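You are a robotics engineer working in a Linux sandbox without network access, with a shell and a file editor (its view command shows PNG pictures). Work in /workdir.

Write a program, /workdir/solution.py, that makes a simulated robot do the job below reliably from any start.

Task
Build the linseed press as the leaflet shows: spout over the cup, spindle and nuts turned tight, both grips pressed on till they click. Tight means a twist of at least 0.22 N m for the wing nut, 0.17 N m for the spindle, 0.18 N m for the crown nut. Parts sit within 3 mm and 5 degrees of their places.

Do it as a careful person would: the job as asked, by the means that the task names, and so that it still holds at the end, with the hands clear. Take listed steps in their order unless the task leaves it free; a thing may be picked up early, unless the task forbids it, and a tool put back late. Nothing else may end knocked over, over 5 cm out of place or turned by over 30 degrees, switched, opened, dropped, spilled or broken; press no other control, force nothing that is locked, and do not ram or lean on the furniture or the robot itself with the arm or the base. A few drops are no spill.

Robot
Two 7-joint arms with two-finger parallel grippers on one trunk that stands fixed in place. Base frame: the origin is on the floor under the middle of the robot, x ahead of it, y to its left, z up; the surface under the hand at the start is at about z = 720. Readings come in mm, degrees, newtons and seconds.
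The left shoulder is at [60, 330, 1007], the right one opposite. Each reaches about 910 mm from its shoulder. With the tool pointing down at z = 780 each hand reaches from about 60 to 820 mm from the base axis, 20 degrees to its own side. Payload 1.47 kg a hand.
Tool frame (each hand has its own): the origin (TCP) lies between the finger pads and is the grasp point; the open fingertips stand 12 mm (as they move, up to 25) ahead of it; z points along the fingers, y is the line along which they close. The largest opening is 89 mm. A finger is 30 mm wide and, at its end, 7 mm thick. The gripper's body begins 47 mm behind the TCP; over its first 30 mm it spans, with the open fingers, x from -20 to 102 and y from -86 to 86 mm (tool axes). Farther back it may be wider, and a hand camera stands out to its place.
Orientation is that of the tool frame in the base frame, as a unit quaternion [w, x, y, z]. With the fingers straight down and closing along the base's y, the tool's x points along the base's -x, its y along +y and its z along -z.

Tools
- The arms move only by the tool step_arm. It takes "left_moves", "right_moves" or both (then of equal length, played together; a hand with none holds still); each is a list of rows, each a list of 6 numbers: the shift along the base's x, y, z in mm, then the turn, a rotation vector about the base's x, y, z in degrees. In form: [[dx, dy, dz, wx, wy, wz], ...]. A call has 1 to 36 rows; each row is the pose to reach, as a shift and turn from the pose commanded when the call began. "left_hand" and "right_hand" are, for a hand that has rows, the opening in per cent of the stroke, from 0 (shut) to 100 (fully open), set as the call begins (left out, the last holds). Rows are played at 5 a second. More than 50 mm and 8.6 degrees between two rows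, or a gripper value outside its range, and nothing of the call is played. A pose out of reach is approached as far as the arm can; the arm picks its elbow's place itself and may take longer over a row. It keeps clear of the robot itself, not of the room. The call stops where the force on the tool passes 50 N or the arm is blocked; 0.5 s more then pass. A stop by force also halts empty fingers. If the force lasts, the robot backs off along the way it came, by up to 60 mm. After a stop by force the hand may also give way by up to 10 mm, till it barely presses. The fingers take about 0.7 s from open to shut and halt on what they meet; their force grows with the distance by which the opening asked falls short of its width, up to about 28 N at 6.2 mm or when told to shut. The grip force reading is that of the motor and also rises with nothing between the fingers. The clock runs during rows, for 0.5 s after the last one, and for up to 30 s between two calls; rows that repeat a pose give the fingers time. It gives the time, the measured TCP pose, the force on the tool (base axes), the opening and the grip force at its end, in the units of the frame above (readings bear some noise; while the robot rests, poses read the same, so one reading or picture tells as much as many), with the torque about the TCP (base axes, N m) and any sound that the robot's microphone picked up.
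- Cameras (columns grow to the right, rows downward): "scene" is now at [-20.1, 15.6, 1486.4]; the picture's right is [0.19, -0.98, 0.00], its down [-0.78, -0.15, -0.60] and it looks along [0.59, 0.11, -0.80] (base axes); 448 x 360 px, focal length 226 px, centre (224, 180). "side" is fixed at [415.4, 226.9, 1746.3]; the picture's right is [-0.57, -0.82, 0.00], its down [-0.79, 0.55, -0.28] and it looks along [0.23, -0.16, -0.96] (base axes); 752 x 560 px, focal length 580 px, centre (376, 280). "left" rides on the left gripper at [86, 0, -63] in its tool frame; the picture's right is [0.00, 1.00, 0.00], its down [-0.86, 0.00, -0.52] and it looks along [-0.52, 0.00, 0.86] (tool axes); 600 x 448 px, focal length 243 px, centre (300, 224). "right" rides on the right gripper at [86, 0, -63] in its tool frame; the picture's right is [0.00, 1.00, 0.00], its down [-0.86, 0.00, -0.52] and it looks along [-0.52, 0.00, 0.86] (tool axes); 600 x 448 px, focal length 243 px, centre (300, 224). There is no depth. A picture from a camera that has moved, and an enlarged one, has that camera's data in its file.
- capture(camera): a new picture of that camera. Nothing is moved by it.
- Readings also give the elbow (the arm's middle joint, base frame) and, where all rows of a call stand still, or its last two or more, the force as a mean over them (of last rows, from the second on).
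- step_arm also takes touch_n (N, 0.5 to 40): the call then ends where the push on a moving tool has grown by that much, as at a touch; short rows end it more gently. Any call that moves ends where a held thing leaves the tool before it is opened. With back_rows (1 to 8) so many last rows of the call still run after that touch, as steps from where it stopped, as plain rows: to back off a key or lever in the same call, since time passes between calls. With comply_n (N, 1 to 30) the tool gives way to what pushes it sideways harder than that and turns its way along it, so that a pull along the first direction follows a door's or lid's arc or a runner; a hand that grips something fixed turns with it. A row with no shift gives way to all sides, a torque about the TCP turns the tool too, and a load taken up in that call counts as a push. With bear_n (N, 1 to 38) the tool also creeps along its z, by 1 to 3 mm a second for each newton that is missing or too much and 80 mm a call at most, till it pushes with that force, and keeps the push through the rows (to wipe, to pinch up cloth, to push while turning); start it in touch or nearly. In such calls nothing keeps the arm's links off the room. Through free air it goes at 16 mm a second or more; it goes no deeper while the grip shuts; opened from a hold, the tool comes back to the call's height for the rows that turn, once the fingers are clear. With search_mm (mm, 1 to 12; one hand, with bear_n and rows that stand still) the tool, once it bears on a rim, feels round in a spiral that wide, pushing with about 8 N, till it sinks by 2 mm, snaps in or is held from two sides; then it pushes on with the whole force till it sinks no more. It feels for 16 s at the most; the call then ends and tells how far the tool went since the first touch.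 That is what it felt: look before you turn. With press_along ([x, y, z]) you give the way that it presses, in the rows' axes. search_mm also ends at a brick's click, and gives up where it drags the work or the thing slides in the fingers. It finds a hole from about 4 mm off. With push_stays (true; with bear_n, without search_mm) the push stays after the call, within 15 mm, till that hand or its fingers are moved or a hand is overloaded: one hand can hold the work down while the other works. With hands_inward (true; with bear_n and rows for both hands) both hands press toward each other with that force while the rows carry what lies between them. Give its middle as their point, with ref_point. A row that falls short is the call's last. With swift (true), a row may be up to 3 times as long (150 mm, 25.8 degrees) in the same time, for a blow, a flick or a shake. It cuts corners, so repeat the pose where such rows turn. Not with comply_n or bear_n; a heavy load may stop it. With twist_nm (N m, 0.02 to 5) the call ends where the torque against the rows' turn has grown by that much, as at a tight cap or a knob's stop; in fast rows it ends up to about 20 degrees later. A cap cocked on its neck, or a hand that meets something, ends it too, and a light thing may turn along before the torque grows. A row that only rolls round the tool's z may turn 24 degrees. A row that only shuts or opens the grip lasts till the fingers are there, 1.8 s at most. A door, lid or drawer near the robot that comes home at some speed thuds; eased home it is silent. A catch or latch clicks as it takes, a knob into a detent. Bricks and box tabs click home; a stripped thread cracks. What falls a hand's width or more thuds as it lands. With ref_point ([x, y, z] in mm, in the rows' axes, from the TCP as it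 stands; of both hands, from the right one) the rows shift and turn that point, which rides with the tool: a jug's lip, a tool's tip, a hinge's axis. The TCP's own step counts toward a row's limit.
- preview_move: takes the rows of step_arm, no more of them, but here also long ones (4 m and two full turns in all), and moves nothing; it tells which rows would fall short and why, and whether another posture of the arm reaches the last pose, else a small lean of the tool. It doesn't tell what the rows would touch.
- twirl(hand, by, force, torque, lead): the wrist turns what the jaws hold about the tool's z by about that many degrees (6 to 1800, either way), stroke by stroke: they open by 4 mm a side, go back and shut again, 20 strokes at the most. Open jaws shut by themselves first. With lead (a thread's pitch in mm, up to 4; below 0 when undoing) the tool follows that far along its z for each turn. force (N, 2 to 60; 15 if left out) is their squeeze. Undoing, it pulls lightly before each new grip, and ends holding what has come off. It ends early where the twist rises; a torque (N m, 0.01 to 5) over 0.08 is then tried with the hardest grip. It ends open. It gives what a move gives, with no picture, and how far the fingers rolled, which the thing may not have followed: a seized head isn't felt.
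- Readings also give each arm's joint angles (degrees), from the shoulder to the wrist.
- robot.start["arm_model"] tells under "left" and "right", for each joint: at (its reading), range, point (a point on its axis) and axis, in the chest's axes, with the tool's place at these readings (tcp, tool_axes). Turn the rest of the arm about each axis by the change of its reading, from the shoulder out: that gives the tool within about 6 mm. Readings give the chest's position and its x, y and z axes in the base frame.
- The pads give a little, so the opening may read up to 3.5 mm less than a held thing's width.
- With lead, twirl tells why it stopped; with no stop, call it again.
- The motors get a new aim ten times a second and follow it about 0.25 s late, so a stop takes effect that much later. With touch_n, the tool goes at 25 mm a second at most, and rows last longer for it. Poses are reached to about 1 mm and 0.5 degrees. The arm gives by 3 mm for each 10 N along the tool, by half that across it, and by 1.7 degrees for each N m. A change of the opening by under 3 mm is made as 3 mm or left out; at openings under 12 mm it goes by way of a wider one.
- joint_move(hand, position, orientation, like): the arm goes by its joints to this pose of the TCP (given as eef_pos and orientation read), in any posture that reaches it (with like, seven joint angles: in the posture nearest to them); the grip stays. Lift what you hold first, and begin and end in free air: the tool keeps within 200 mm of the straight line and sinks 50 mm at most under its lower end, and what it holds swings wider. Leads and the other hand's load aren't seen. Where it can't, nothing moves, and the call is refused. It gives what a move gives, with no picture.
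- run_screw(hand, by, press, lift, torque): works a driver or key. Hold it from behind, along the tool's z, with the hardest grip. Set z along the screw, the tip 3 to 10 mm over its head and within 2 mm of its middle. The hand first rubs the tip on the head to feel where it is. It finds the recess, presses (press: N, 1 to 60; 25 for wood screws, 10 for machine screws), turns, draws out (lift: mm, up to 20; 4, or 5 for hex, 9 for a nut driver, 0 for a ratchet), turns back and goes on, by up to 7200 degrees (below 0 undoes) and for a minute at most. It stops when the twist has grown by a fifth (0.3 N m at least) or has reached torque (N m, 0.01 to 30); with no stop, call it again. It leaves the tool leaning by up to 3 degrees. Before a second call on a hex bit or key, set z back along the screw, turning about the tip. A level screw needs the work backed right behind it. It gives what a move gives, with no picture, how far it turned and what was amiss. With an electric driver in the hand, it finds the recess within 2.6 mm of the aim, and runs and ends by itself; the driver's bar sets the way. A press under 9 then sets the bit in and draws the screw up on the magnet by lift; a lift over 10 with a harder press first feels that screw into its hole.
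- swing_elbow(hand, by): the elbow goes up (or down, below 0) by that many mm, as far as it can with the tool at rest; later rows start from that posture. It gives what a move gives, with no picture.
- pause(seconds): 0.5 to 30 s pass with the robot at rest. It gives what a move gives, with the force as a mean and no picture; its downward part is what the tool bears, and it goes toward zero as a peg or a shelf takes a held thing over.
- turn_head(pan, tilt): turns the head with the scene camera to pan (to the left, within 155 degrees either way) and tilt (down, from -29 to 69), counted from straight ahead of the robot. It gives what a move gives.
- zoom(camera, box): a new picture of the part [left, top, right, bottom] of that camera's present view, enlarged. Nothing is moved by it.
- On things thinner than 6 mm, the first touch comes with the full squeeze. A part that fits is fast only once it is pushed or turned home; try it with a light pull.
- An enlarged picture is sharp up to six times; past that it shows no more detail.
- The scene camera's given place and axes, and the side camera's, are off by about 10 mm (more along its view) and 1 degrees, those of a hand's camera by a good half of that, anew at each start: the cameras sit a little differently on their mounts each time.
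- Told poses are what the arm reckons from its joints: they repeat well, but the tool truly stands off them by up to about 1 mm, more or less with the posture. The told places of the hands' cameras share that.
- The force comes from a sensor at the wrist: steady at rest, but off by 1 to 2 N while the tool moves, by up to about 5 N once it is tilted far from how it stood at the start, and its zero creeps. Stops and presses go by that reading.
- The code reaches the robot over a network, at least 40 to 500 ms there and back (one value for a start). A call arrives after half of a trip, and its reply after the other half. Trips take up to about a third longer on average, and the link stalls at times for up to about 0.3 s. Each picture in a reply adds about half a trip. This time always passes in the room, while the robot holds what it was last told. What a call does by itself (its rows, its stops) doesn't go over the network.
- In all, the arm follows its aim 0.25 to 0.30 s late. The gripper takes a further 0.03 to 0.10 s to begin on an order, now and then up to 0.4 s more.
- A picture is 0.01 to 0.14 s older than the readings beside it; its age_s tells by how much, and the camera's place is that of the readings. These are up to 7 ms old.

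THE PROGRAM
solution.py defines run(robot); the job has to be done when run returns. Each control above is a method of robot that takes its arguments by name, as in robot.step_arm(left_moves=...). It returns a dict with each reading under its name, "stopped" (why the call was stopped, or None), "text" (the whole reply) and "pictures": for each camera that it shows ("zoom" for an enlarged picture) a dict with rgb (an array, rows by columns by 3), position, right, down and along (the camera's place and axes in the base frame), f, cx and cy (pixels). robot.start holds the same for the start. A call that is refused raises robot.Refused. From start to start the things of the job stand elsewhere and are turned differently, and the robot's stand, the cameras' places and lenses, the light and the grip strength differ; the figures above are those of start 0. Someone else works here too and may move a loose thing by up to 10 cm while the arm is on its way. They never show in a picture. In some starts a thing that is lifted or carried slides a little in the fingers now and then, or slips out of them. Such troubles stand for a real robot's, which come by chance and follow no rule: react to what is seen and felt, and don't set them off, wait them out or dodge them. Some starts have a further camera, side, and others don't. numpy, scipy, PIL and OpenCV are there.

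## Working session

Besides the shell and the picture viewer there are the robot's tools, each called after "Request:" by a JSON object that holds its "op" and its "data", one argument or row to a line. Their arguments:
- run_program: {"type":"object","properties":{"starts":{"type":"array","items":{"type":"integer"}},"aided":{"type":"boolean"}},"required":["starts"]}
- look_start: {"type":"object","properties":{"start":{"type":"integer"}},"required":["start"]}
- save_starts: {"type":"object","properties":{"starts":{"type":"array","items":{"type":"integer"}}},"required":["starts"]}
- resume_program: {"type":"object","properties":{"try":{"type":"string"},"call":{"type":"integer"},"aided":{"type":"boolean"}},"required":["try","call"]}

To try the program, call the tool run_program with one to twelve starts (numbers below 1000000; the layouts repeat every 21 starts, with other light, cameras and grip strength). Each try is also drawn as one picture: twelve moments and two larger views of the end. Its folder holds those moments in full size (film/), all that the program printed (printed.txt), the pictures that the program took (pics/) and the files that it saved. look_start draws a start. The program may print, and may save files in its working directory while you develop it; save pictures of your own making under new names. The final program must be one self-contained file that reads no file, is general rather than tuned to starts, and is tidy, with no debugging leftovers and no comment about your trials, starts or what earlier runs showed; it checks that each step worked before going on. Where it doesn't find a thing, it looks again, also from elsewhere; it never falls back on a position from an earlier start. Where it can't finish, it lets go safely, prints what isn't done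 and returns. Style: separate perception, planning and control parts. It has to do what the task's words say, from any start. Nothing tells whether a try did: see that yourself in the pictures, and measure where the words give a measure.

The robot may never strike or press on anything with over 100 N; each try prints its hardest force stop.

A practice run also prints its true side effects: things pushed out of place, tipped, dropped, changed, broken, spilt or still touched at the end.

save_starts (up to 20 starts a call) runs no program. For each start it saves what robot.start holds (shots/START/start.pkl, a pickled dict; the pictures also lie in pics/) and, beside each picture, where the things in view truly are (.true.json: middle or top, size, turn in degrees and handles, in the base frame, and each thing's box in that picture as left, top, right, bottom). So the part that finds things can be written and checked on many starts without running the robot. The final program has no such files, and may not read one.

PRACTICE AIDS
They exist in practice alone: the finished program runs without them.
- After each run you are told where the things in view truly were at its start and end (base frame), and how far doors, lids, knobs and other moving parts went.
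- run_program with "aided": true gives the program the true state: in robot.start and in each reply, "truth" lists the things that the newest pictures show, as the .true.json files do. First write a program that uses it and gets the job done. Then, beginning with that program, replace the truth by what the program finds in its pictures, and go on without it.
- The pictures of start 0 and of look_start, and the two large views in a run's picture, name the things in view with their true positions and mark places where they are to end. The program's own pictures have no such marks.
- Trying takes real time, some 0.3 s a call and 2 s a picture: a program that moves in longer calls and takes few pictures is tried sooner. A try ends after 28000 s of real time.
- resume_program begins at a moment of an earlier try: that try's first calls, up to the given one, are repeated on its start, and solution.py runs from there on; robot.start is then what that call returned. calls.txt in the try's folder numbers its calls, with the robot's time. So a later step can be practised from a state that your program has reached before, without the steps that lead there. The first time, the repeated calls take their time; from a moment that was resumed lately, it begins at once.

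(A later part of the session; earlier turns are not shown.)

```bash
cd /workdir && cat src/a_geometry.py src/b_parts.py
```

```text
import collections
import copy
import functools
import itertools
import re

import cv2
import numpy as np
from scipy.spatial.transform import Rotation

# =============================================================================
# Geometry: poses are 4x4 matrices, lengths are mm and angles are degrees
# =============================================================================

X, Y, Z = np.eye(3)


def norm(v):
    return float(np.linalg.norm(v))


def unit(v):
    v = np.asarray(v, float)
    return v / np.maximum(np.linalg.norm(v, axis=-1, keepdims=True), 1e-12)


def wrap(angle, period=360.0):
    return (angle + period / 2) % period - period / 2


def bearing(v):
    return float(np.degrees(np.arctan2(v[1], v[0])))


def heading(angle):
    return np.array([np.cos(np.radians(angle)), np.sin(np.radians(angle)), 0.0])


def angle_between(a, b):
    return float(np.degrees(np.arccos(np.clip(unit(a) @ unit(b), -1, 1))))


def rotation(vector):
    """The matrix of a rotation vector."""
    return cv2.Rodrigues(np.radians(np.asarray(vector, float)))[0]


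def rotation_vector(matrix):
    return np.degrees(Rotation.from_matrix(matrix[:3, :3]).as_rotvec())


def frame(position=(0, 0, 0), axes=None):
    pose = np.eye(4)
    pose[:3, 3] = position
    if axes is not None:
        pose[:3, :3] = axes[:3, :3]
    return pose


def shift(x=0.0, y=0.0, z=0.0):
    return frame((x, y, z))


def turn(x=0.0, y=0.0, z=0.0):
    return frame(axes=rotation((x, y, z)))


def inverse(pose):
    back = pose[:3, :3].T
    return frame(-back @ pose[:3, 3], back)


def thinned(points, spacing):
    """One point from each cube of that size."""
    return points[np.unique((points // spacing) @ (1.0, 4096.0, 4096.0 ** 2), return_index=True)[1]]


def apply(pose, points):
    return np.asarray(points, float) @ pose[:3, :3].T + pose[:3, 3]


def moved(pose, by):
    return frame(pose[:3, 3] + by, pose)


def turned_about(pose, pivot, vector):
    """The pose after a turn by a rotation vector about a point, both in the base frame."""
    matrix = rotation(vector)
    return frame(pivot + matrix @ (pose[:3, 3] - pivot), matrix @ pose[:3, :3])


def swing(source, target):
    """The shortest rotation vector that takes one direction to another."""
    return unit(np.cross(source, target)) * angle_between(source, target)


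def between(a, b, share):
    """The pose at a share of the straight way from a to b."""
    vector = rotation_vector(b[:3, :3] @ a[:3, :3].T)
    return frame(a[:3, 3] + share * (b[:3, 3] - a[:3, 3]), rotation(vector * share) @ a[:3, :3])


def distance(a, b):
    """How far two poses are apart, as a length and an angle."""
    return norm(a[:3, 3] - b[:3, 3]), norm(rotation_vector(a[:3, :3] @ b[:3, :3].T))


def lean(pose):
    return angle_between(pose[:3, 2], Z)


def yaw(pose):
    return bearing(pose[:3, 0])


class Solid:
    """A convex or hollow piece of a shape, described by a flat outline in its own frame."""

    SKIN = 0.25  # a ray is hidden only where it runs deeper than this through the solid

    def __init__(self, outline, low, high, place, drawn, opaque=True):
        self.outline = np.array(outline, float)
        self.low, self.high = np.array(low, float), np.array(high, float)
        self.place = np.eye(4) if place is None else place
        self.back = inverse(self.place)
        self.drawn, self.opaque = drawn, opaque
        self.cell = max(0.1, np.ptp(self.outline, axis=0).max() / 700)
        self.corner = self.outline.min(0) - 1
        raster = np.zeros(((self.outline.max(0) + 1 - self.corner) / self.cell).astype(int)[::-1], np.uint8)
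        cv2.fillPoly(raster, [np.round((self.outline - self.corner) / self.cell).astype(np.int32)], 1)
        self.raster = cv2.distanceTransform(raster, cv2.DIST_L2, 3) * self.cell > self.SKIN + self.cell

    def placed(self, pose):
        other = copy.copy(self)
        other.place = pose @ self.place
        other.back = inverse(other.place)
        return other

    def rim(self, step):
        """Evenly spread points on the flat outline."""
        return np.vstack([np.linspace(a, b, int(norm(b - a) / step) + 1, endpoint=False)
                          for a, b in zip(self.outline, np.roll(self.outline, -1, 0))])

    def covers(self, a, b):
        rows, columns = self.raster.shape
        i = np.clip(((a - self.corner[0]) / self.cell + 0.5).astype(int), 0, columns - 1)
        j = np.clip(((b - self.corner[1]) / self.cell + 0.5).astype(int), 0, rows - 1)
        return self.raster[j, i]

    def hides(self, points, eye):
        """Which of the points cannot be seen from the eye, both in the shape's frame."""
        start = apply(self.back, points)
        ray = apply(self.back, eye) - start
        ray[np.abs(ray) < 1e-9] = 1e-9
        a, b = (self.low - start) / ray, (self.high - start) / ray
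        enter = np.maximum(np.minimum(a, b).max(1), 0)
        leave = np.minimum(np.maximum(a, b).min(1), 1)
        hidden = leave > enter
        if hidden.any():
            steps = enter[hidden, None] + (leave - enter)[hidden, None] * np.linspace(0.01, 0.99, 28) ** 1.4
            hidden[hidden] = self.inside(start[hidden, None] + steps[..., None] * ray[hidden, None]).any(1)
        return hidden

    @staticmethod
    def line(a, b, step):
        count = max(1, int(norm(b - a) / step))
        share = (np.arange(count)[:, None] + 0.5) / count
        return a + share * (b - a), np.tile(unit(b - a), (count, 1))

    def edges(self, eye, step):
        """Points and tangents on the sharp edges and on the silhouette, in the shape's frame."""
        pieces = self.local_edges(apply(self.back, eye), step) if self.drawn else []
        if not pieces:
            return np.zeros((0, 3)), np.zeros((0, 3))
        points, tangents = (np.vstack(column) for column in zip(*pieces))
        return apply(self.place, points), tangents @ self.place[:3, :3].T


class Lathe(Solid):
    """A profile of (radius, z) corners turned about z. A third entry marks a corner as smooth."""

    def __init__(self, profile, place=None, drawn=True):
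        self.sharp = [corner[:2] for corner in profile if len(corner) == 2 and corner[0] > 0]
        outline = np.array([corner[:2] for corner in profile], float)
        self.sides = [(a, b) for a, b in zip(outline[:-1], outline[1:]) if b[1] > a[1] and a[0] + b[0] > 0]
        radius = outline[:, 0].max()
        low, high = (-radius, -radius, outline[:, 1].min()), (radius, radius, outline[:, 1].max())
        outline = outline.copy()
        outline[outline[:, 0] == 0, 0] = -1
        super().__init__(outline, low, high, place, drawn)

    def inside(self, p):
        return self.covers(np.hypot(p[..., 0], p[..., 1]), p[..., 2])

    def surface(self, step):
        rings = []
        for radius, z in self.rim(step):
            angles = np.linspace(0, 2 * np.pi, int(2 * np.pi * max(radius, 0) / step) + 1, endpoint=False)
            rings.append(np.column_stack([radius * np.cos(angles), radius * np.sin(angles), 0 * angles + z]))
        return apply(self.place, np.vstack(rings))

    def local_edges(self, eye, step):
        pieces = []
        for radius, z in self.sharp:
            angles = np.linspace(0, 2 * np.pi, max(8, int(2 * np.pi * radius / step)), endpoint=False)
            c, s = np.cos(angles), np.sin(angles)
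            pieces.append((np.column_stack([radius * c, radius * s, 0 * c + z]), np.column_stack([-s, c, 0 * c])))
        for (r0, z0), (r1, z1) in self.sides:
            cosine = (r0 + (r1 - r0) / (z1 - z0) * (eye[2] - z0)) / max(np.hypot(eye[0], eye[1]), 1e-6)
            if abs(cosine) < 1 and np.hypot(r1 - r0, z1 - z0) > step / 2:
                for sign in (1, -1):
                    radial = heading(bearing(eye) + sign * np.degrees(np.arccos(cosine)))
                    pieces.append(self.line(r0 * radial + z0 * Z, r1 * radial + z1 * Z, step))
        return pieces


class Prism(Solid):
    """An outline of (x, y) corners drawn out along z."""

    def __init__(self, outline, bottom, top, place=None, drawn=True, opaque=True):
        outline = np.array(outline, float)
        super().__init__(outline, (*outline.min(0), bottom), (*outline.max(0), top), place, drawn, opaque)

    def inside(self, p):
        level = (p[..., 2] > self.low[2] + self.SKIN) & (p[..., 2] < self.high[2] - self.SKIN)
        return level & self.covers(p[..., 0], p[..., 1])

    def surface(self, step):
        cap = np.mgrid[self.low[0]:self.high[0]:step, self.low[1]:self.high[1]:step].reshape(2, -1).T
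        cap, rim = cap[self.covers(*cap.T)], self.rim(step)
        levels = np.linspace(self.low[2], self.high[2], int((self.high[2] - self.low[2]) / step) + 2)
        layers = [(rim, z) for z in levels] + [(cap, levels[0]), (cap, levels[-1])]
        return apply(self.place, np.vstack([np.column_stack([flat, np.full(len(flat), z)]) for flat, z in layers]))

    def local_edges(self, eye, step):
        corners = np.column_stack([self.outline, np.zeros(len(self.outline))])
        bottom, top = self.low[2] * Z, self.high[2] * Z
        pieces = []
        for before, corner, after in zip(np.roll(corners, 1, 0), corners, np.roll(corners, -1, 0)):
            if norm(after - corner) > step / 2:
                pieces += [self.line(corner + level, after + level, step) for level in (bottom, top)]
            facing = [np.cross(side, eye - corner)[2] > 0 for side in (corner - before, after - corner)]
            if facing[0] != facing[1] or angle_between(corner - before, after - corner) > 40:
                pieces.append(self.line(corner + bottom, corner + top, step))
        return pieces


def block(xs, ys, zs, place=None, **looks):
    return Prism([(xs[0], ys[0]), (xs[1], ys[0]), (xs[1], ys[1]), (xs[0], ys[1])], *zs, place, **looks)


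def rounded(corners, radius):
    """A convex, anticlockwise outline with its corners rounded."""
    corners = np.array(corners, float)
    outline = []
    for before, corner, after in zip(np.roll(corners, 1, 0), corners, np.roll(corners, -1, 0)):
        first = bearing(corner - before) - 90
        sweep = wrap(bearing(after - corner) - 90 - first)
        centre = corner - heading(first + sweep / 2)[:2] * radius / np.cos(np.radians(sweep / 2))
        outline += [centre + radius * heading(a)[:2] for a in np.linspace(first, first + sweep, 5)]
    return outline


class Shape:
    """A union of solids."""

    def __init__(self, *solids):
        self.solids = solids
        corners = np.vstack([apply(s.place, list(itertools.product(*zip(s.low, s.high)))) for s in solids])
        self.low, self.high = corners.min(0), corners.max(0)
        self.middle = (self.low + self.high) / 2
        self.radius = norm(self.high - self.low) / 2
        self.corners = np.array(list(itertools.product(*zip(self.low, self.high))))

    def hides(self, points, eye):
        hidden = np.zeros(len(points), bool)
        for solid in self.solids:
            if solid.opaque:
                hidden[~hidden] = solid.hides(points[~hidden], eye)
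        return hidden

    def surface(self):
        return np.vstack([solid.surface(1.2) for solid in self.solids]).astype(np.float32)

    def placed(self, pose):
        return [solid.placed(pose) for solid in self.solids]

    def edges(self, eye, step):
        points, tangents = zip(*(solid.edges(eye, step) for solid in self.solids))
        return np.vstack(points), np.vstack(tangents)


# =============================================================================
# The kit and the hand: shapes in their own frames, z up as the leaflet draws them
# =============================================================================

TABLE = 720.0
ROD_X, ROD_TOP, SEAT_Y = 68.0, 182.0, -79.0
PIN_X, PIN_TOP = 52.0, 28.0
RACK_PEG_X, RACK_TOP = 60.0, 12.0


class Hold:
    """Where the fingers may close on a part: along a span of a line that runs with its z.

    turns lists the ways that the fingers may close, counted from the part's y; None allows all.
    """

    def __init__(self, width, span, x=0.0, turns=None, cost=0.0):
        self.width, self.span, self.x, self.cost = width, span, x, cost
        self.turns = range(0, 360, 15) if turns is None else [a + half for a in turns for half in (0, 180)]


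class Kind:
    """A sort of part.

    period: after how many degrees about z it looks the same again, 0 if it is round.
    rests: the turns about x that it can lie in; the first `usual` of them are those of a kit laid out.
    staged: those in which it may be set down between two grasps.
    """

    def __init__(self, name, solids, colour, count=1, period=0, holds=(), rests=(0,), usual=1, staged=(0, 90)):
        self.name, self.colour, self.count, self.period, self.holds = name, colour, count, period, holds
        self.shape = Shape(*solids)
        self.rests, self.usual, self.staged = rests, usual, staged

    def resting(self, x, y, angle, rest=0):
        """The pose on the table with the part's middle over x, y."""
        pose = turn(z=angle) @ turn(x=rest)
        middle = apply(pose, self.shape.middle)
        return moved(pose, (x - middle[0], y - middle[1], TABLE - self.depth(rest)))

    @functools.cache
    def depth(self, rest):
        return float(apply(turn(x=rest), self.shape.surface)[:, 2].min())

    def headings(self, rest, step):
        """The turns about the vertical that look different in that rest."""
        period = self.period if rest % 180 == 0 else 360
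        return np.arange(0, period, step) if period else [0]


def both_ends(make):
    return [make(turn(z=angle)) for angle in (0, 180)]


BASE = Kind("base", [
    Prism(rounded([(-97.8, 57.8), (-97.8, -29.8), (-49.7, -107.8), (49.7, -107.8), (97.8, -29.8), (97.8, 57.8)], 15),
          1.5, 13.7),
    *both_ends(lambda end: Lathe([(0, 12), (3.9, 12, 0), (3.9, 180), (3, ROD_TOP), (0, ROD_TOP)], end @ shift(ROD_X))),
    Lathe([(0, 12), (18, 12, 0), (18, 46, 0), (48, 46, 0), (48, 51.7), (0, 51.7)]),
    Lathe([(22.2, 14), (25.3, 14, 0), (25.3, 18.4), (23.8, 18.4), (22.2, 17, 0)], shift(y=SEAT_Y)),
    *[block((42.6, 46.5), (-6, 6), (51, 57.5), turn(z=angle), drawn=False) for angle in (90, 20, 160, -38, -142)],
    *[block(xs, (-48, -43), (51, 57.5), drawn=False) for xs in ((-15, -10.5), (10.5, 15))],
], "green", period=360)

RACK = Kind("rack", [
    block((-85, 85), (-28, 28), (0, 11)),
    Lathe([(6.6, 11, 0), (11.9, 11, 0), (11.9, 40.5), (6.6, 40.5)]),
], "wood", period=180)

CUP = Kind("cup", [
    Lathe([(0, 0), (19, 0), (21, 2), (21, 31.9), (19.4, 33), (17.9, 31.9), (17.9, 3, 0), (0, 3)]),
], "steel", holds=[Hold(42, (3, 31))], rests=(0, 90, 180))

PAN = Kind("pan", [
    Lathe([(0, 0), (42, 0), (42, 17.1), (39, 17.1), (39, 3), (5, 3), (5, 8.7), (3.5, 11.2), (0, 11.2)]),
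    *[block(xs, (-65.8, -41), (0, 17.1)) for xs in ((-9.6, -6.9), (6.9, 9.6))],
    block((-9.6, 9.6), (-65.8, -41), (0, 3), drawn=False),
], "steel", period=360, holds=[Hold(84, (1, 17), turns=range(45, 136, 15))], rests=(0, 180))

PLATE = Kind("plate", [
    Lathe([(5.5, 0), (21.6, 0), (21.6, 10.4), (20.1, 12), (18.3, 12), (17.3, 11, 0), (16.4, 12), (12.4, 12),
           (11.4, 11, 0), (10.4, 12), (5.5, 12)]),
], "brass", holds=[Hold(43.2, (0.5, 10.4))], rests=(0, 180, 90))

RING = Kind("ring", [
    Lathe([(22.2, 4.7), (25.6, 4.7, 0), (25.6, 0), (29.2, 0), (29.2, 17.1), (28.5, 17.9), (25.2, 17.9), (25.2, 20.8),
           (24.2, 21.8), (23.2, 21.8), (22.2, 20.8)]),
], "steel", count=3, holds=[Hold(58.4, (0.5, 17))], rests=(0, 180, 90))

PUCK = Kind("puck", [
    Lathe([(0, 0), (19.5, 0, 0), (21, 1.5), (21, 22), (19, 24), (0, 24)]),
], "wood", holds=[Hold(42, (2, 22))], rests=(0, 90))

PISTON = Kind("piston", [
    Lathe([(0, 0), (20.3, 0, 0), (21.7, 1.5), (21.7, 19), (20.7, 20), (12, 20, 0), (12, 35), (11, 36, 0), (0, 36)]),
], "green", holds=[Hold(24, (21, 35)), Hold(43.4, (2, 19), cost=2)], rests=(0, 90, 180, 122))

PILLAR = Kind("pillar", [
    Lathe([(4.55, 1.5), (6.1, 0), (10, 0), (10, 125), (6.1, 125), (4.55, 123.5)]),
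], "steel", count=2, holds=[Hold(20, (95, 124)), Hold(20, (65, 95), cost=2)], rests=(90, 0), usual=0, staged=(90,))

CROSSHEAD = Kind("crosshead", [
    *both_ends(lambda end: Lathe([(4.7, 0), (14, 0), (14, 17.6), (4.7, 17.6)], end @ shift(ROD_X))),
    *both_ends(lambda end: Prism([(14, 0), (58, 0), (58, 14.5), (14, 20.5)], -9, 9, end @ turn(x=90))),
    Lathe([(6.5, 0), (17, 0), (17, 23.6), (8, 23.6), (6.5, 22.2)]),
], "green", period=180, rests=(0, 90, -90, 180),
    holds=[Hold(34, (1, 23), turns=(-15, 0, 15)),
           *[Hold(18, (1, 16), x, turns=(0,), cost=6) for x in (-36, 36)],
           *[Hold(28, (1, 17), x, turns=(-30, -15, 0, 15, 30), cost=12) for x in (-ROD_X, ROD_X)]])

WASHER = Kind("washer", [
    Lathe([(4.55, 1.05), (5.55, 0), (12, 0), (12, 6), (5.55, 6), (4.55, 4.95)]),
], "steel", count=2, holds=[Hold(24, (0, 6))])

WING_NUT = Kind("wing nut", [
    Lathe([(4.3, 0), (9.1, 0), (9.1, 11.6), (4.3, 11.6)]),
    *both_ends(lambda end: Prism([(8, 0.6), (9.3, 0.6), (19.7, 12.8), (19.1, 19.1), (14.2, 19.8), (7.9, 11.6)],
                                 -1.7, 1.7, end @ turn(x=90))),
], "brass", count=2, period=180, holds=[Hold(18.2, (0, 11.5), turns=(0,))], rests=(0, 180, 125, -125))

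SPINDLE_BODY = Lathe([(0, 0), (3, 0), (4.8, 3.1, 0), (4.8, 23, 0), (5.85, 23), (5.85, 53, 0), (12.8, 53, 0), (13.9, 54.1),
                      (13.9, 66.1), (12.8, 67.2, 0), (2.9, 67.2, 0), (2.9, 90.2), (1.7, 91.5, 0), (0, 91.5)])
SPINDLE = Kind("spindle", [
    SPINDLE_BODY, Lathe([(0, 67), (6, 67, 0), (6, 78.8, 0), (0, 78.8)], drawn=False),
], "steel", holds=[Hold(27.8, (54, 66)), Hold(11.7, (25, 51), cost=5)], rests=(80, 114), staged=(80,))
SPINDLE_WITH_DRIVE = Shape(SPINDLE_BODY, block((-5.9, 5.9), (-3.9, 3.9), (67.2, 78.6)))

BAR = Kind("bar", [
    *both_ends(lambda end: Lathe([(0, 0), (12, 0), (12, 11), (4, 11, 0), (4, 26.3), (3, PIN_TOP), (0, PIN_TOP)],
                                 end @ shift(PIN_X))),
    *both_ends(lambda end: Prism([(12, -8.45), (44, -6.3), (44, 6.3), (12, 8.45)], 0, 11.9, end)),
    block((-13.3, 13.3), (-11.4, 11.4), (0, 11.9)),
    block((-6.45, 6.45), (-4.5, 4.5), (6, 11.9), opaque=False),
], "green", period=180, rests=(0, 90, -90, 180),
    holds=[Hold(22.8, (0.5, 11.5), turns=(0,)), *[Hold(8, (13, 26), x, cost=12) for x in (-PIN_X, PIN_X)]])

CROWN = Kind("crown nut", [
    Lathe([(3.2, 10), (3.2, 0), (13.4, 0), (13.4, 15.3), (11, 18, 0), (6, 20.3, 0), (0, 21)]),
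], "brass", holds=[Hold(26.8, (0.5, 15))], rests=(0, 90, 180))

GRIP = Kind("grip", [
    Lathe([(0, 17), (4.2, 17, 0), (4.2, 1.2), (5.5, 0), (9.5, 0), (11.5, 18), (11.5, 28, 0), (9, 33), (0, 33)]),
], "wood", count=2, holds=[Hold(23, (17, 29))], rests=(90, 83.7, 0, 180), usual=2)

KINDS = [BASE, RACK, CROSSHEAD, BAR, PISTON, PLATE, CROWN, WING_NUT, PUCK, GRIP, PAN, RING, CUP, WASHER, SPINDLE, PILLAR]

STROKE = 88.8
CAMERA_MOUNT = frame((86, 0, -63), np.array([[0, 1, 0], [-0.85618, 0, -0.51668], [-0.51668, 0, 0.85618]]).T)
PAD_HALF, PAD_SETBACK, PAD_LENGTH = 14.65, 1.55, 37.4


def fingertip(opening):
    """How far the fingertips stand ahead of the TCP."""
    return np.sqrt(55 ** 2 - (opening / 2 - 9) ** 2) - 30.45


FINGER = Shape(
    Prism(rounded([(-PAD_HALF, -38.95), (PAD_HALF, -38.95), (PAD_HALF, -PAD_SETBACK), (-PAD_HALF, -PAD_SETBACK)], 3),
          -2.1, -0.06),
    Prism([(-15.8, -40.1), (15.8, -40.1)] + rounded([(-15.8, -40), (15.8, -40), (15.8, 0), (-15.8, 0)], 4.2)[10:],
          -7.07, -2.1),
    block((-7.7, 7.7), (-40, -11.55), (-14.04, -7.07)),
    block((-12, 12), (-62, -33), (-28, -7.5), drawn=False),
    block((-8, 8), (-56, -40.6), (-25, -3), drawn=False),
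)


def finger_shape(opening):
    """Both fingers in the tool frame."""
    return Shape(*[solid for side in (0, 180)
                   for solid in FINGER.placed(turn(z=side) @ shift(0, opening / 2, fingertip(opening)) @ turn(x=90))])
```

```bash
cd /workdir && cat src/c_edges.py src/d_detect.py
```

```text
# =============================================================================
# Perception: fitting shapes to the edges in pictures
# =============================================================================

class View:
    """A picture with the place of its camera and the things known to stand in the way."""

    def __init__(self, picture, camera, blockers=()):
        self.rgb = picture["rgb"]
        self.camera = camera
        self.focal = float(picture["f"])
        self.centre = np.array([picture["cx"], picture["cy"]], float) - 0.5
        self.size = np.array(self.rgb.shape[1::-1])
        self.blockers = list(blockers)
        self.tone = cv2.GaussianBlur(np.sqrt(self.rgb.astype(np.float32) + 6), (0, 0), 0.8)
        slope = np.linalg.norm(self.tone[::3, 2::3] - self.tone[::3, :-2:3], axis=2) / 2
        self.noise = max(float(np.quantile(slope, 0.35)), 0.012)
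        self.oriented = {}

    def around(self, points, margin):
        """The piece of this view that shows the points, with a margin in pixels."""
        pixels = self.project(points)
        low = np.clip(pixels.min(0) - margin, 0, self.size - 16).astype(int)
        high = np.clip(pixels.max(0) + margin, low + 16, self.size).astype(int)
        piece = copy.copy(self)
        piece.rgb, piece.tone = (np.array(image[low[1]:high[1], low[0]:high[0]]) for image in (self.rgb, self.tone))
        piece.centre, piece.size, piece.oriented = self.centre - low, high - low, {}
        return piece

    @property
    def eye(self):
        return self.camera[:3, 3]

    def project(self, points, camera=None):
        camera = self.camera if camera is None else camera
        local = (np.asarray(points, float) - camera[:3, 3]) @ camera[:3, :3]
        return self.centre + self.focal * local[..., :2] / np.maximum(local[..., 2:], 1e-3)

    def shows(self, points, margin=4):
        pixels = self.project(points)
        ahead = (points - self.eye) @ self.camera[:3, 2] > 10
        return ahead & np.all((pixels > margin) & (pixels < self.size - 1 - margin), axis=-1)

    def hidden(self, points):
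        hidden = np.zeros(len(points), bool)
        for shape, pose in self.blockers:
            back = inverse(pose)
            hidden[~hidden] = shape.hides(apply(back, points[~hidden]), apply(back, self.eye))
        return hidden

    def pixel_size(self, point):
        return max((point - self.eye) @ self.camera[:3, 2], 10.0) / self.focal

    def on_level(self, pixel, z):
        """Where the ray through a pixel meets a level plane."""
        ray = self.camera[:3, :3] @ np.append((np.asarray(pixel) - self.centre) / self.focal, 1)
        return self.eye + ray * (z - self.eye[2]) / ray[2]

    def sample(self, pixels, image=None):
        grid = np.ascontiguousarray(pixels.reshape(len(pixels), -1, 2), np.float32)
        values = cv2.remap(self.tone if image is None else image, grid, None, cv2.INTER_LINEAR,
                           borderMode=cv2.BORDER_REPLICATE)
        return values.reshape(*pixels.shape[:-1], -1)

    def edge_maps(self, shrink):
        """For eight directions, how clearly an edge with that normal runs near each pixel."""
        if shrink not in self.oriented:
            tone = cv2.resize(self.tone, None, fx=1 / shrink, fy=1 / shrink, interpolation=cv2.INTER_AREA)
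            gx, gy = (cv2.Sobel(tone, cv2.CV_32F, *order) / 8 for order in ((1, 0), (0, 1)))
            xx, xy, yy = (gx * gx).sum(2), (gx * gy).sum(2), (gy * gy).sum(2)
            strength = np.sqrt(xx + yy)
            around = cv2.blur(strength, (9, 9))
            clear = strength ** 2 / (strength ** 2 + around ** 2 + (2.5 * self.noise) ** 2)
            direction = np.arctan2(2 * xy, xx - yy)
            maps = [clear * np.maximum(np.cos(direction - k * np.pi / 4), 0) ** 3 for k in range(8)]
            self.oriented[shrink] = [cv2.GaussianBlur(cv2.dilate(m.astype(np.float32), np.ones((2, 2))), (0, 0), 0.7)
                                     for m in maps]
        return self.oriented[shrink]


class Outline:
    """The edge points of a shape that a view should show, and the edges really found near them."""

    def __init__(self, view, shape, pose, spacing=5.0):
        self.view = view
        eye = apply(inverse(pose), view.eye)
        step = max(spacing * view.pixel_size(apply(pose, shape.middle)), 0.4)
        points, tangents = shape.edges(eye, step)
        keep = view.shows(apply(pose, points))
        keep[keep] = ~shape.hides(points[keep], eye)
        keep[keep] = ~view.hidden(apply(pose, points[keep]))
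        self.points, self.tangents = points[keep], tangents[keep]
        self.lay(pose)

    def __len__(self):
        return len(self.points)

    def lay(self, pose):
        self.pixels = self.view.project(apply(pose, self.points))
        self.along = unit(self.view.project(apply(pose, self.points + 0.1 * self.tangents)) - self.pixels)
        self.normals = self.along[:, ::-1] * (1, -1)

    def search(self, reach):
        """Finds, along each normal, the sub-pixel offsets of edges and how clear they are."""
        across = np.arange(-reach - 2, reach + 3.0)
        grid = (self.pixels[:, None, None] + across[None, :, None, None] * self.normals[:, None, None]
                + np.arange(-3, 4, 1.5)[None, None, :, None] * self.along[:, None, None])
        profile = self.view.sample(grid).mean(2)
        slope = np.linalg.norm(profile[:, 2:] - profile[:, :-2], axis=2) / 2
        before, middle, after = slope[:, :-2], slope[:, 1:-1], slope[:, 2:]
        peak = (middle >= before) & (middle > after)
        self.offsets = across[2:-2] + 0.5 * (before - after) / np.minimum(before - 2 * middle + after, -1e-6) * peak
        floor = 2.2 * self.view.noise + 0.15 * slope.max(1, keepdims=True)
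        self.clarity = peak * middle ** 4 / (middle ** 4 + floor ** 4)

    def pull(self, at, spread):
        """For model edges at these offsets: the way to the edges that match them, and their weight."""
        gap = self.offsets - at[:, None]
        weight = self.clarity * np.exp(-0.5 * (gap / spread) ** 2)
        total = weight.sum(1)
        return (weight * gap).sum(1) / np.maximum(total, 1e-9), total / (total + 0.15)

    def agreement(self):
        """For each edge point, how well an edge of the picture lies right on it."""
        self.search(3)
        return (self.clarity * np.exp(-0.5 * (self.offsets / 1.2) ** 2)).max(1)

    def votes(self, reach, shrink):
        """The mean edge response for each shift of the whole outline by up to reach shrunk pixels."""
        maps = self.view.edge_maps(shrink)
        rows, columns = maps[0].shape
        total = np.zeros((2 * reach + 1, 2 * reach + 1), np.float32)
        kinds = np.round(np.arctan2(self.normals[:, 1], self.normals[:, 0]) * 8 / np.pi).astype(int) % 8
        weights = (np.bincount(kinds)[kinds] + 3.0) ** -0.5
        corners = np.round((self.pixels + 0.5) / shrink).astype(int) - reach
        for (u, v), kind, weight in zip(corners, kinds, weights / weights.sum()):
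            u0, v0, u1, v1 = max(u, 0), max(v, 0), min(u + len(total), columns), min(v + len(total), rows)
            if u1 > u0 and v1 > v0:
                total[v0 - v:v1 - v, u0 - u:u1 - u] += weight * maps[kind][v0:v1, u0:u1]
        return total


def adjust(scene, slack, spreads=(4.0, 2.5, 1.5, 1.0)):
    """Finds the parameters that lay the model's edges on those of the pictures.

    scene(parameters) lists (view, camera, shape, pose); slack tells how far each parameter may
    be off zero. Returns the parameters, the share of edges that agree and the number of points.
    """
    slack = np.asarray(slack, float)
    values = np.zeros(len(slack))
    outlines = []
    for index, spread in enumerate(spreads):
        items = scene(values)
        if index in (0, 2):
            outlines = [Outline(view, shape, view.camera @ inverse(camera) @ pose)
                        for view, camera, shape, pose in items]
        used = [k for k, outline in enumerate(outlines) if len(outline)]
        if not used:
            return values, 0.0, 0
        nudged = [scene(values + 0.01 * step) for step in np.eye(len(values))]
        slopes = []
        for k in used:
            outline, (view, camera, _, pose) = outlines[k], items[k]
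            outline.lay(view.camera @ inverse(camera) @ pose)
            outline.search(int(2.5 * spread) + 2)
            pixels = np.array([view.project(apply(other[k][3], outline.points), other[k][1]) for other in nudged])
            slopes.append(((pixels - outline.pixels) * outline.normals).sum(2).T / 0.01)
        slope = np.vstack(slopes)
        change = np.zeros(len(values))
        for _ in range(6):
            gap, weight = map(np.concatenate, zip(*(outlines[k].pull(s @ change, spread)
                                                    for k, s in zip(used, slopes))))
            weight = weight / spread ** 2
            matrix = slope.T @ (weight[:, None] * slope) + np.diag(slack ** -2)
            change += np.linalg.solve(matrix, slope.T @ (weight * gap) - (values + change) / slack ** 2)
        values = values + change
    agreement = []
    for outline, (view, camera, _, pose) in zip(outlines, scene(values)):
        if len(outline):
            outline.lay(view.camera @ inverse(camera) @ pose)
            agreement.append(outline.agreement())
    agreement = np.concatenate(agreement)
    return values, float(agreement.mean()), len(agreement)


class Fit:
    """A pose found for a shape, with the share of its edges that the pictures confirm."""

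    def __init__(self, pose, score=0.0, points=0):
        self.pose, self.score, self.points = pose, score, points


def refine(views, shape, pose, slack, axes=None, spreads=(4.0, 2.5, 1.5, 1.0)):
    """Fits a pose that is nearly right. slack: three shifts and three turns along the given axes."""
    axes = np.eye(3) if axes is None else axes[:3, :3]
    slack = np.asarray(slack, float)
    free = slack > 0
    pivot = apply(pose, shape.middle)

    def placed(values):
        step = np.zeros(6)
        step[free] = values
        return moved(turned_about(pose, pivot, axes @ step[3:]), axes @ step[:3])

    def scene(values):
        at = placed(values)
        return [(view, view.camera, shape, at) for view in views]

    values, score, points = adjust(scene, slack[free], spreads)
    return Fit(placed(values), score, points)


def sweep(view, shape, poses, reach, plane=(X, Y), keep=3):
    """Slides each pose by up to reach in a plane and returns the best few places, best first."""
    found = []
    for pose in poses:
        middle = apply(pose, shape.middle)
        size = view.pixel_size(middle)
        shrink = int(np.clip(round(0.5 / size), 1, 4))
        outline = Outline(view, shape, pose, spacing=4.0 * shrink)
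        if len(outline) < 12:
            continue
        middle = apply(pose, outline.points.mean(0))
        slope = np.column_stack([view.project(middle + way) - view.project(middle) for way in plane])
        span = int(min(reach * np.abs(slope).sum(1).max() / shrink, 110)) + 1
        votes = outline.votes(span, shrink)
        rows, columns = np.nonzero(votes >= cv2.dilate(votes, np.ones((5, 5))))
        steps = np.linalg.solve(slope, np.array([columns - span, rows - span], float) * shrink).T
        scores = votes[rows, columns] * (np.linalg.norm(steps, axis=1) <= reach)
        found += [Fit(moved(pose, steps[k] @ np.array(plane)), float(scores[k]), len(outline))
                  for k in np.argsort(-scores)[:keep] if scores[k] > 0]
    return sorted(found, key=lambda fit: -fit.score)[:keep]


def locate(views, shape, poses, reach, slack, axes=None, keep=3):
    """Searches about the given poses and returns the best fit."""
    plane = (X, Y) if axes is None else (axes[:3, 0], axes[:3, 1])
    fits = [refine(views, shape, rough.pose, slack, axes) for rough in sweep(views[0], shape, poses, reach, plane, keep)]
    return max(fits, key=lambda fit: fit.score, default=Fit(poses[0]))


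# =============================================================================
# Perception: finding parts on the table
# =============================================================================

COLOURS = ("table", "steel", "green", "brass", "wood", "other", "glare", "unseen")
LIKENESS = {("steel", "glare"): 1, ("brass", "glare"): 0.9, ("brass", "steel"): 0.25, ("brass", "wood"): 0.4,
            ("green", "steel"): 0.2, ("wood", "brass"): 0.4}
PLAN_CELL = 2.0  # mm, the grain of the views from straight above in which parts are sought


def silhouette(view, shape, pose, grow=1.5):
    """The pixels that a shape covers, grown by some mm."""
    mask = np.zeros(view.size[::-1], np.uint8)
    points = apply(pose, shape.surface)
    points = points[view.shows(points, margin=0)]
    if len(points):
        columns, rows = np.round(view.project(points)).astype(int).T
        mask[rows, columns] = 1
        size = 2 * int(min(np.ceil(grow / view.pixel_size(points.mean(0))), 25)) + 1
        mask = cv2.dilate(mask, cv2.getStructuringElement(cv2.MORPH_ELLIPSE, (size, size)))
    return mask > 0


def stitched(tiles):
    """One picture from rows of equally enlarged pictures that adjoin, with their exposure evened out."""
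    def gain(a, b):
        return np.median((a + 1.0) / (b + 1.0), axis=0)

    def joined(pieces, axis):
        for k in range(1, len(pieces)):
            pieces[k] = pieces[k] * gain(pieces[k - 1].take(-1, axis), pieces[k].take(0, axis)).astype(np.float32)
        return np.concatenate(pieces, axis)

    rgb = joined([joined([tile["rgb"].astype(np.float32) for tile in row], 1) for row in tiles], 0)
    return dict(tiles[0][0], rgb=np.clip(rgb, 0, 255).astype(np.uint8))


def colours(view):
    """Labels each pixel by its hue against that of the blue table, which shadows leave alone."""
    smooth = cv2.GaussianBlur(view.rgb.astype(np.float32), (0, 0), 1.3) + 4
    red, blue = np.log(smooth[..., 0] / smooth[..., 1]), np.log(smooth[..., 2] / smooth[..., 1])
    bluish = (blue - red > 0.15) & (blue > 0.02) & (smooth[..., 1] > 45)
    table = (np.median(red[bluish]), np.median(blue[bluish])) if bluish.mean() > 0.12 else (-0.18, 0.14)
    red, blue = red - table[0], blue - table[1]
    labels = np.select(
        [red > 0.85,
         (red + blue < -0.14) & (red < 0.11),
         (blue < -0.34) & (blue < -0.12 - 1.45 * red),
         red > 0.31,
         (red - blue > 0.13) & (smooth[..., 0] > 235),
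         red - blue > 0.13],
        [COLOURS.index(name) for name in ("other", "green", "brass", "wood", "glare", "steel")], 0).astype(np.uint8)
    for shape, pose in view.blockers:
        labels[silhouette(view, shape, pose)] = COLOURS.index("unseen")
    return labels


def from_above(view, labels, z, low, high, cell=PLAN_CELL):
    """The labels as they would lie on a level plane, indexed by x and y from the low corner."""
    camera = np.array([[view.focal, 0, view.centre[0]], [0, view.focal, view.centre[1]], [0, 0, 1]]) @ view.camera[:3, :3].T
    mapping = camera @ np.column_stack([cell * Y, cell * X, np.array([low[0], low[1], z]) - view.eye])
    rows, columns = (np.subtract(high, low) / cell).astype(int)
    return cv2.warpPerspective(labels, mapping, (columns, rows), flags=cv2.WARP_INVERSE_MAP | cv2.INTER_NEAREST,
                               borderValue=COLOURS.index("unseen"))


@functools.cache
def stencil(kind, rest, angle):
    """A part seen from above: weights that add up to 1 on it, the same round it, and its mean height."""
    points = apply(kind.resting(0, 0, angle, rest), kind.shape.surface)
    half = int(np.abs(points[:, :2]).max() / PLAN_CELL) + 7
    tops = np.zeros((2 * half + 1, 2 * half + 1), np.float32)
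    np.maximum.at(tops, tuple(np.round(points[:, :2] / PLAN_CELL).astype(int).T + half), points[:, 2])
    body = (tops > 0).astype(np.uint8)
    away = cv2.distanceTransform(1 - body, cv2.DIST_L2, 3) * PLAN_CELL
    around = (away > 3) & (away < 11)
    return *((mask / mask.sum()).astype(np.float32) for mask in (body, around)), float(points[:, 2].mean())


def proposals(view, labels, kind, rests, low, high):
    """Poses at which a patch of the part's colour, with bare table round it, has about its size and form."""
    found = []
    for rest in rests:
        angles = kind.headings(rest, 10 if np.ptp(kind.shape.corners, axis=0).max() > 70 else 20)
        plan = from_above(view, labels, stencil(kind, rest, angles[0])[2], low, high)
        own = np.array([LIKENESS.get((kind.colour, name), kind.colour == name) for name in COLOURS], np.float32)[plan]
        crowd = 0.5 * own + np.array([name not in ("table", "unseen") for name in COLOURS], np.float32)[plan]
        answers = np.array([cv2.filter2D(own, -1, body, borderType=cv2.BORDER_CONSTANT) - cv2.filter2D(crowd, -1, around)
                            for body, around, _ in (stencil(kind, rest, angle) for angle in angles)])
        best = answers.max(0)
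        for i, j in zip(*np.nonzero((best >= cv2.dilate(best, np.ones((13, 13)))) & (best > 0.18))):
            x, y = low[0] + PLAN_CELL * i, low[1] + PLAN_CELL * j
            likely = [k for k in np.argsort(-answers[:, i, j])[:6] if answers[k, i, j] > best[i, j] - 0.15]
            found.append((float(best[i, j]), [kind.resting(x, y, angles[k], rest) for k in likely]))
    return sorted(found, key=lambda entry: -entry[0])


def on_table_slack(kind, pose, height=1.5):
    """The ways in which a resting part can be off its guessed pose."""
    turning = kind.period or 10 < lean(pose) < 170
    return 4, 4, height, 0, 0, 8 * bool(turning)


class Thing:
    """A part or fixture, and where it was last seen."""

    def __init__(self, kind, pose, score=1.0):
        self.kind, self.pose, self.score = kind, pose, score

    @property
    def middle(self):
        return apply(self.pose, self.kind.shape.middle)

    @property
    def points(self):
        return apply(self.pose, self.kind.shape.surface)

    def overlaps(self, other):
        """Whether the two would share much of their ground."""
        if norm((self.middle - other.middle)[:2]) > self.kind.shape.radius + other.kind.shape.radius:
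            return False
        mine, theirs = (np.unique((thing.points[::3, :2] // 4) @ (4096, 1)) for thing in (self, other))
        return len(np.intersect1d(mine, theirs)) > 0.3 * min(len(mine), len(theirs))


def sight(view, labels, kinds, low, high, tumbled=False):
    """What could be parts of these kinds in one view, within the given corners of the table."""
    seen = np.array([view.on_level(corner, TABLE) for corner in itertools.product(*zip((0, 0), view.size))])
    if np.all((seen - view.eye) @ view.camera[:3, 2] > 0):
        low, high = np.maximum(low, seen.min(0)[:2]), np.minimum(high, seen.max(0)[:2])
    if np.any(np.subtract(high, low) < 30):
        return []
    labels = labels.copy()
    things = []
    for kind in kinds:
        rests = kind.rests if tumbled else kind.rests[:kind.usual]
        certain, tries = [], (2 + kind.count) * (1 + tumbled)
        for match, poses in proposals(view, labels, kind, rests, low, high):
            if not tries or len(certain) == kind.count:
                break
            if any(Thing(kind, poses[0]).overlaps(other) for other in certain):
                continue
            tries -= 1
            piece = view.around(np.vstack([apply(pose, kind.shape.corners) for pose in poses]), 30)
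            fit = locate([piece], kind.shape, poses, 15, on_table_slack(kind, poses[0]), keep=2)
            whole = view.shows(apply(fit.pose, kind.shape.surface[::50])).mean()
            things.append(Thing(kind, fit.pose, float((fit.score + 0.5 * match) / 1.5 * min(1, 0.4 + 0.7 * whole))))
            if things[-1].score > 0.7:
                labels[silhouette(view, kind.shape, fit.pose, 2.5)] = COLOURS.index("unseen")
                certain.append(things[-1])
    return things


def choose(candidates, wanted, taken=()):
    """The likeliest candidates that leave each other room, as many of each kind as are wanted.

    A candidate counts for more where several views agree on it.
    """
    def support(thing):
        scores = sorted((other.score for other in candidates if other.kind is thing.kind
                         and norm(other.middle - thing.middle) < 5 and other is not thing), reverse=True)
        return thing.score + 0.15 * min(sum(scores[:1]), thing.score)

    chosen = []
    for thing in sorted(candidates, key=support, reverse=True):
        if (thing.score > 0.4 and sum(other.kind is thing.kind for other in chosen) < wanted.get(thing.kind, 0)
                and not any(thing.overlaps(other) for other in (*taken, *chosen))):
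            chosen.append(thing)
    return chosen
```

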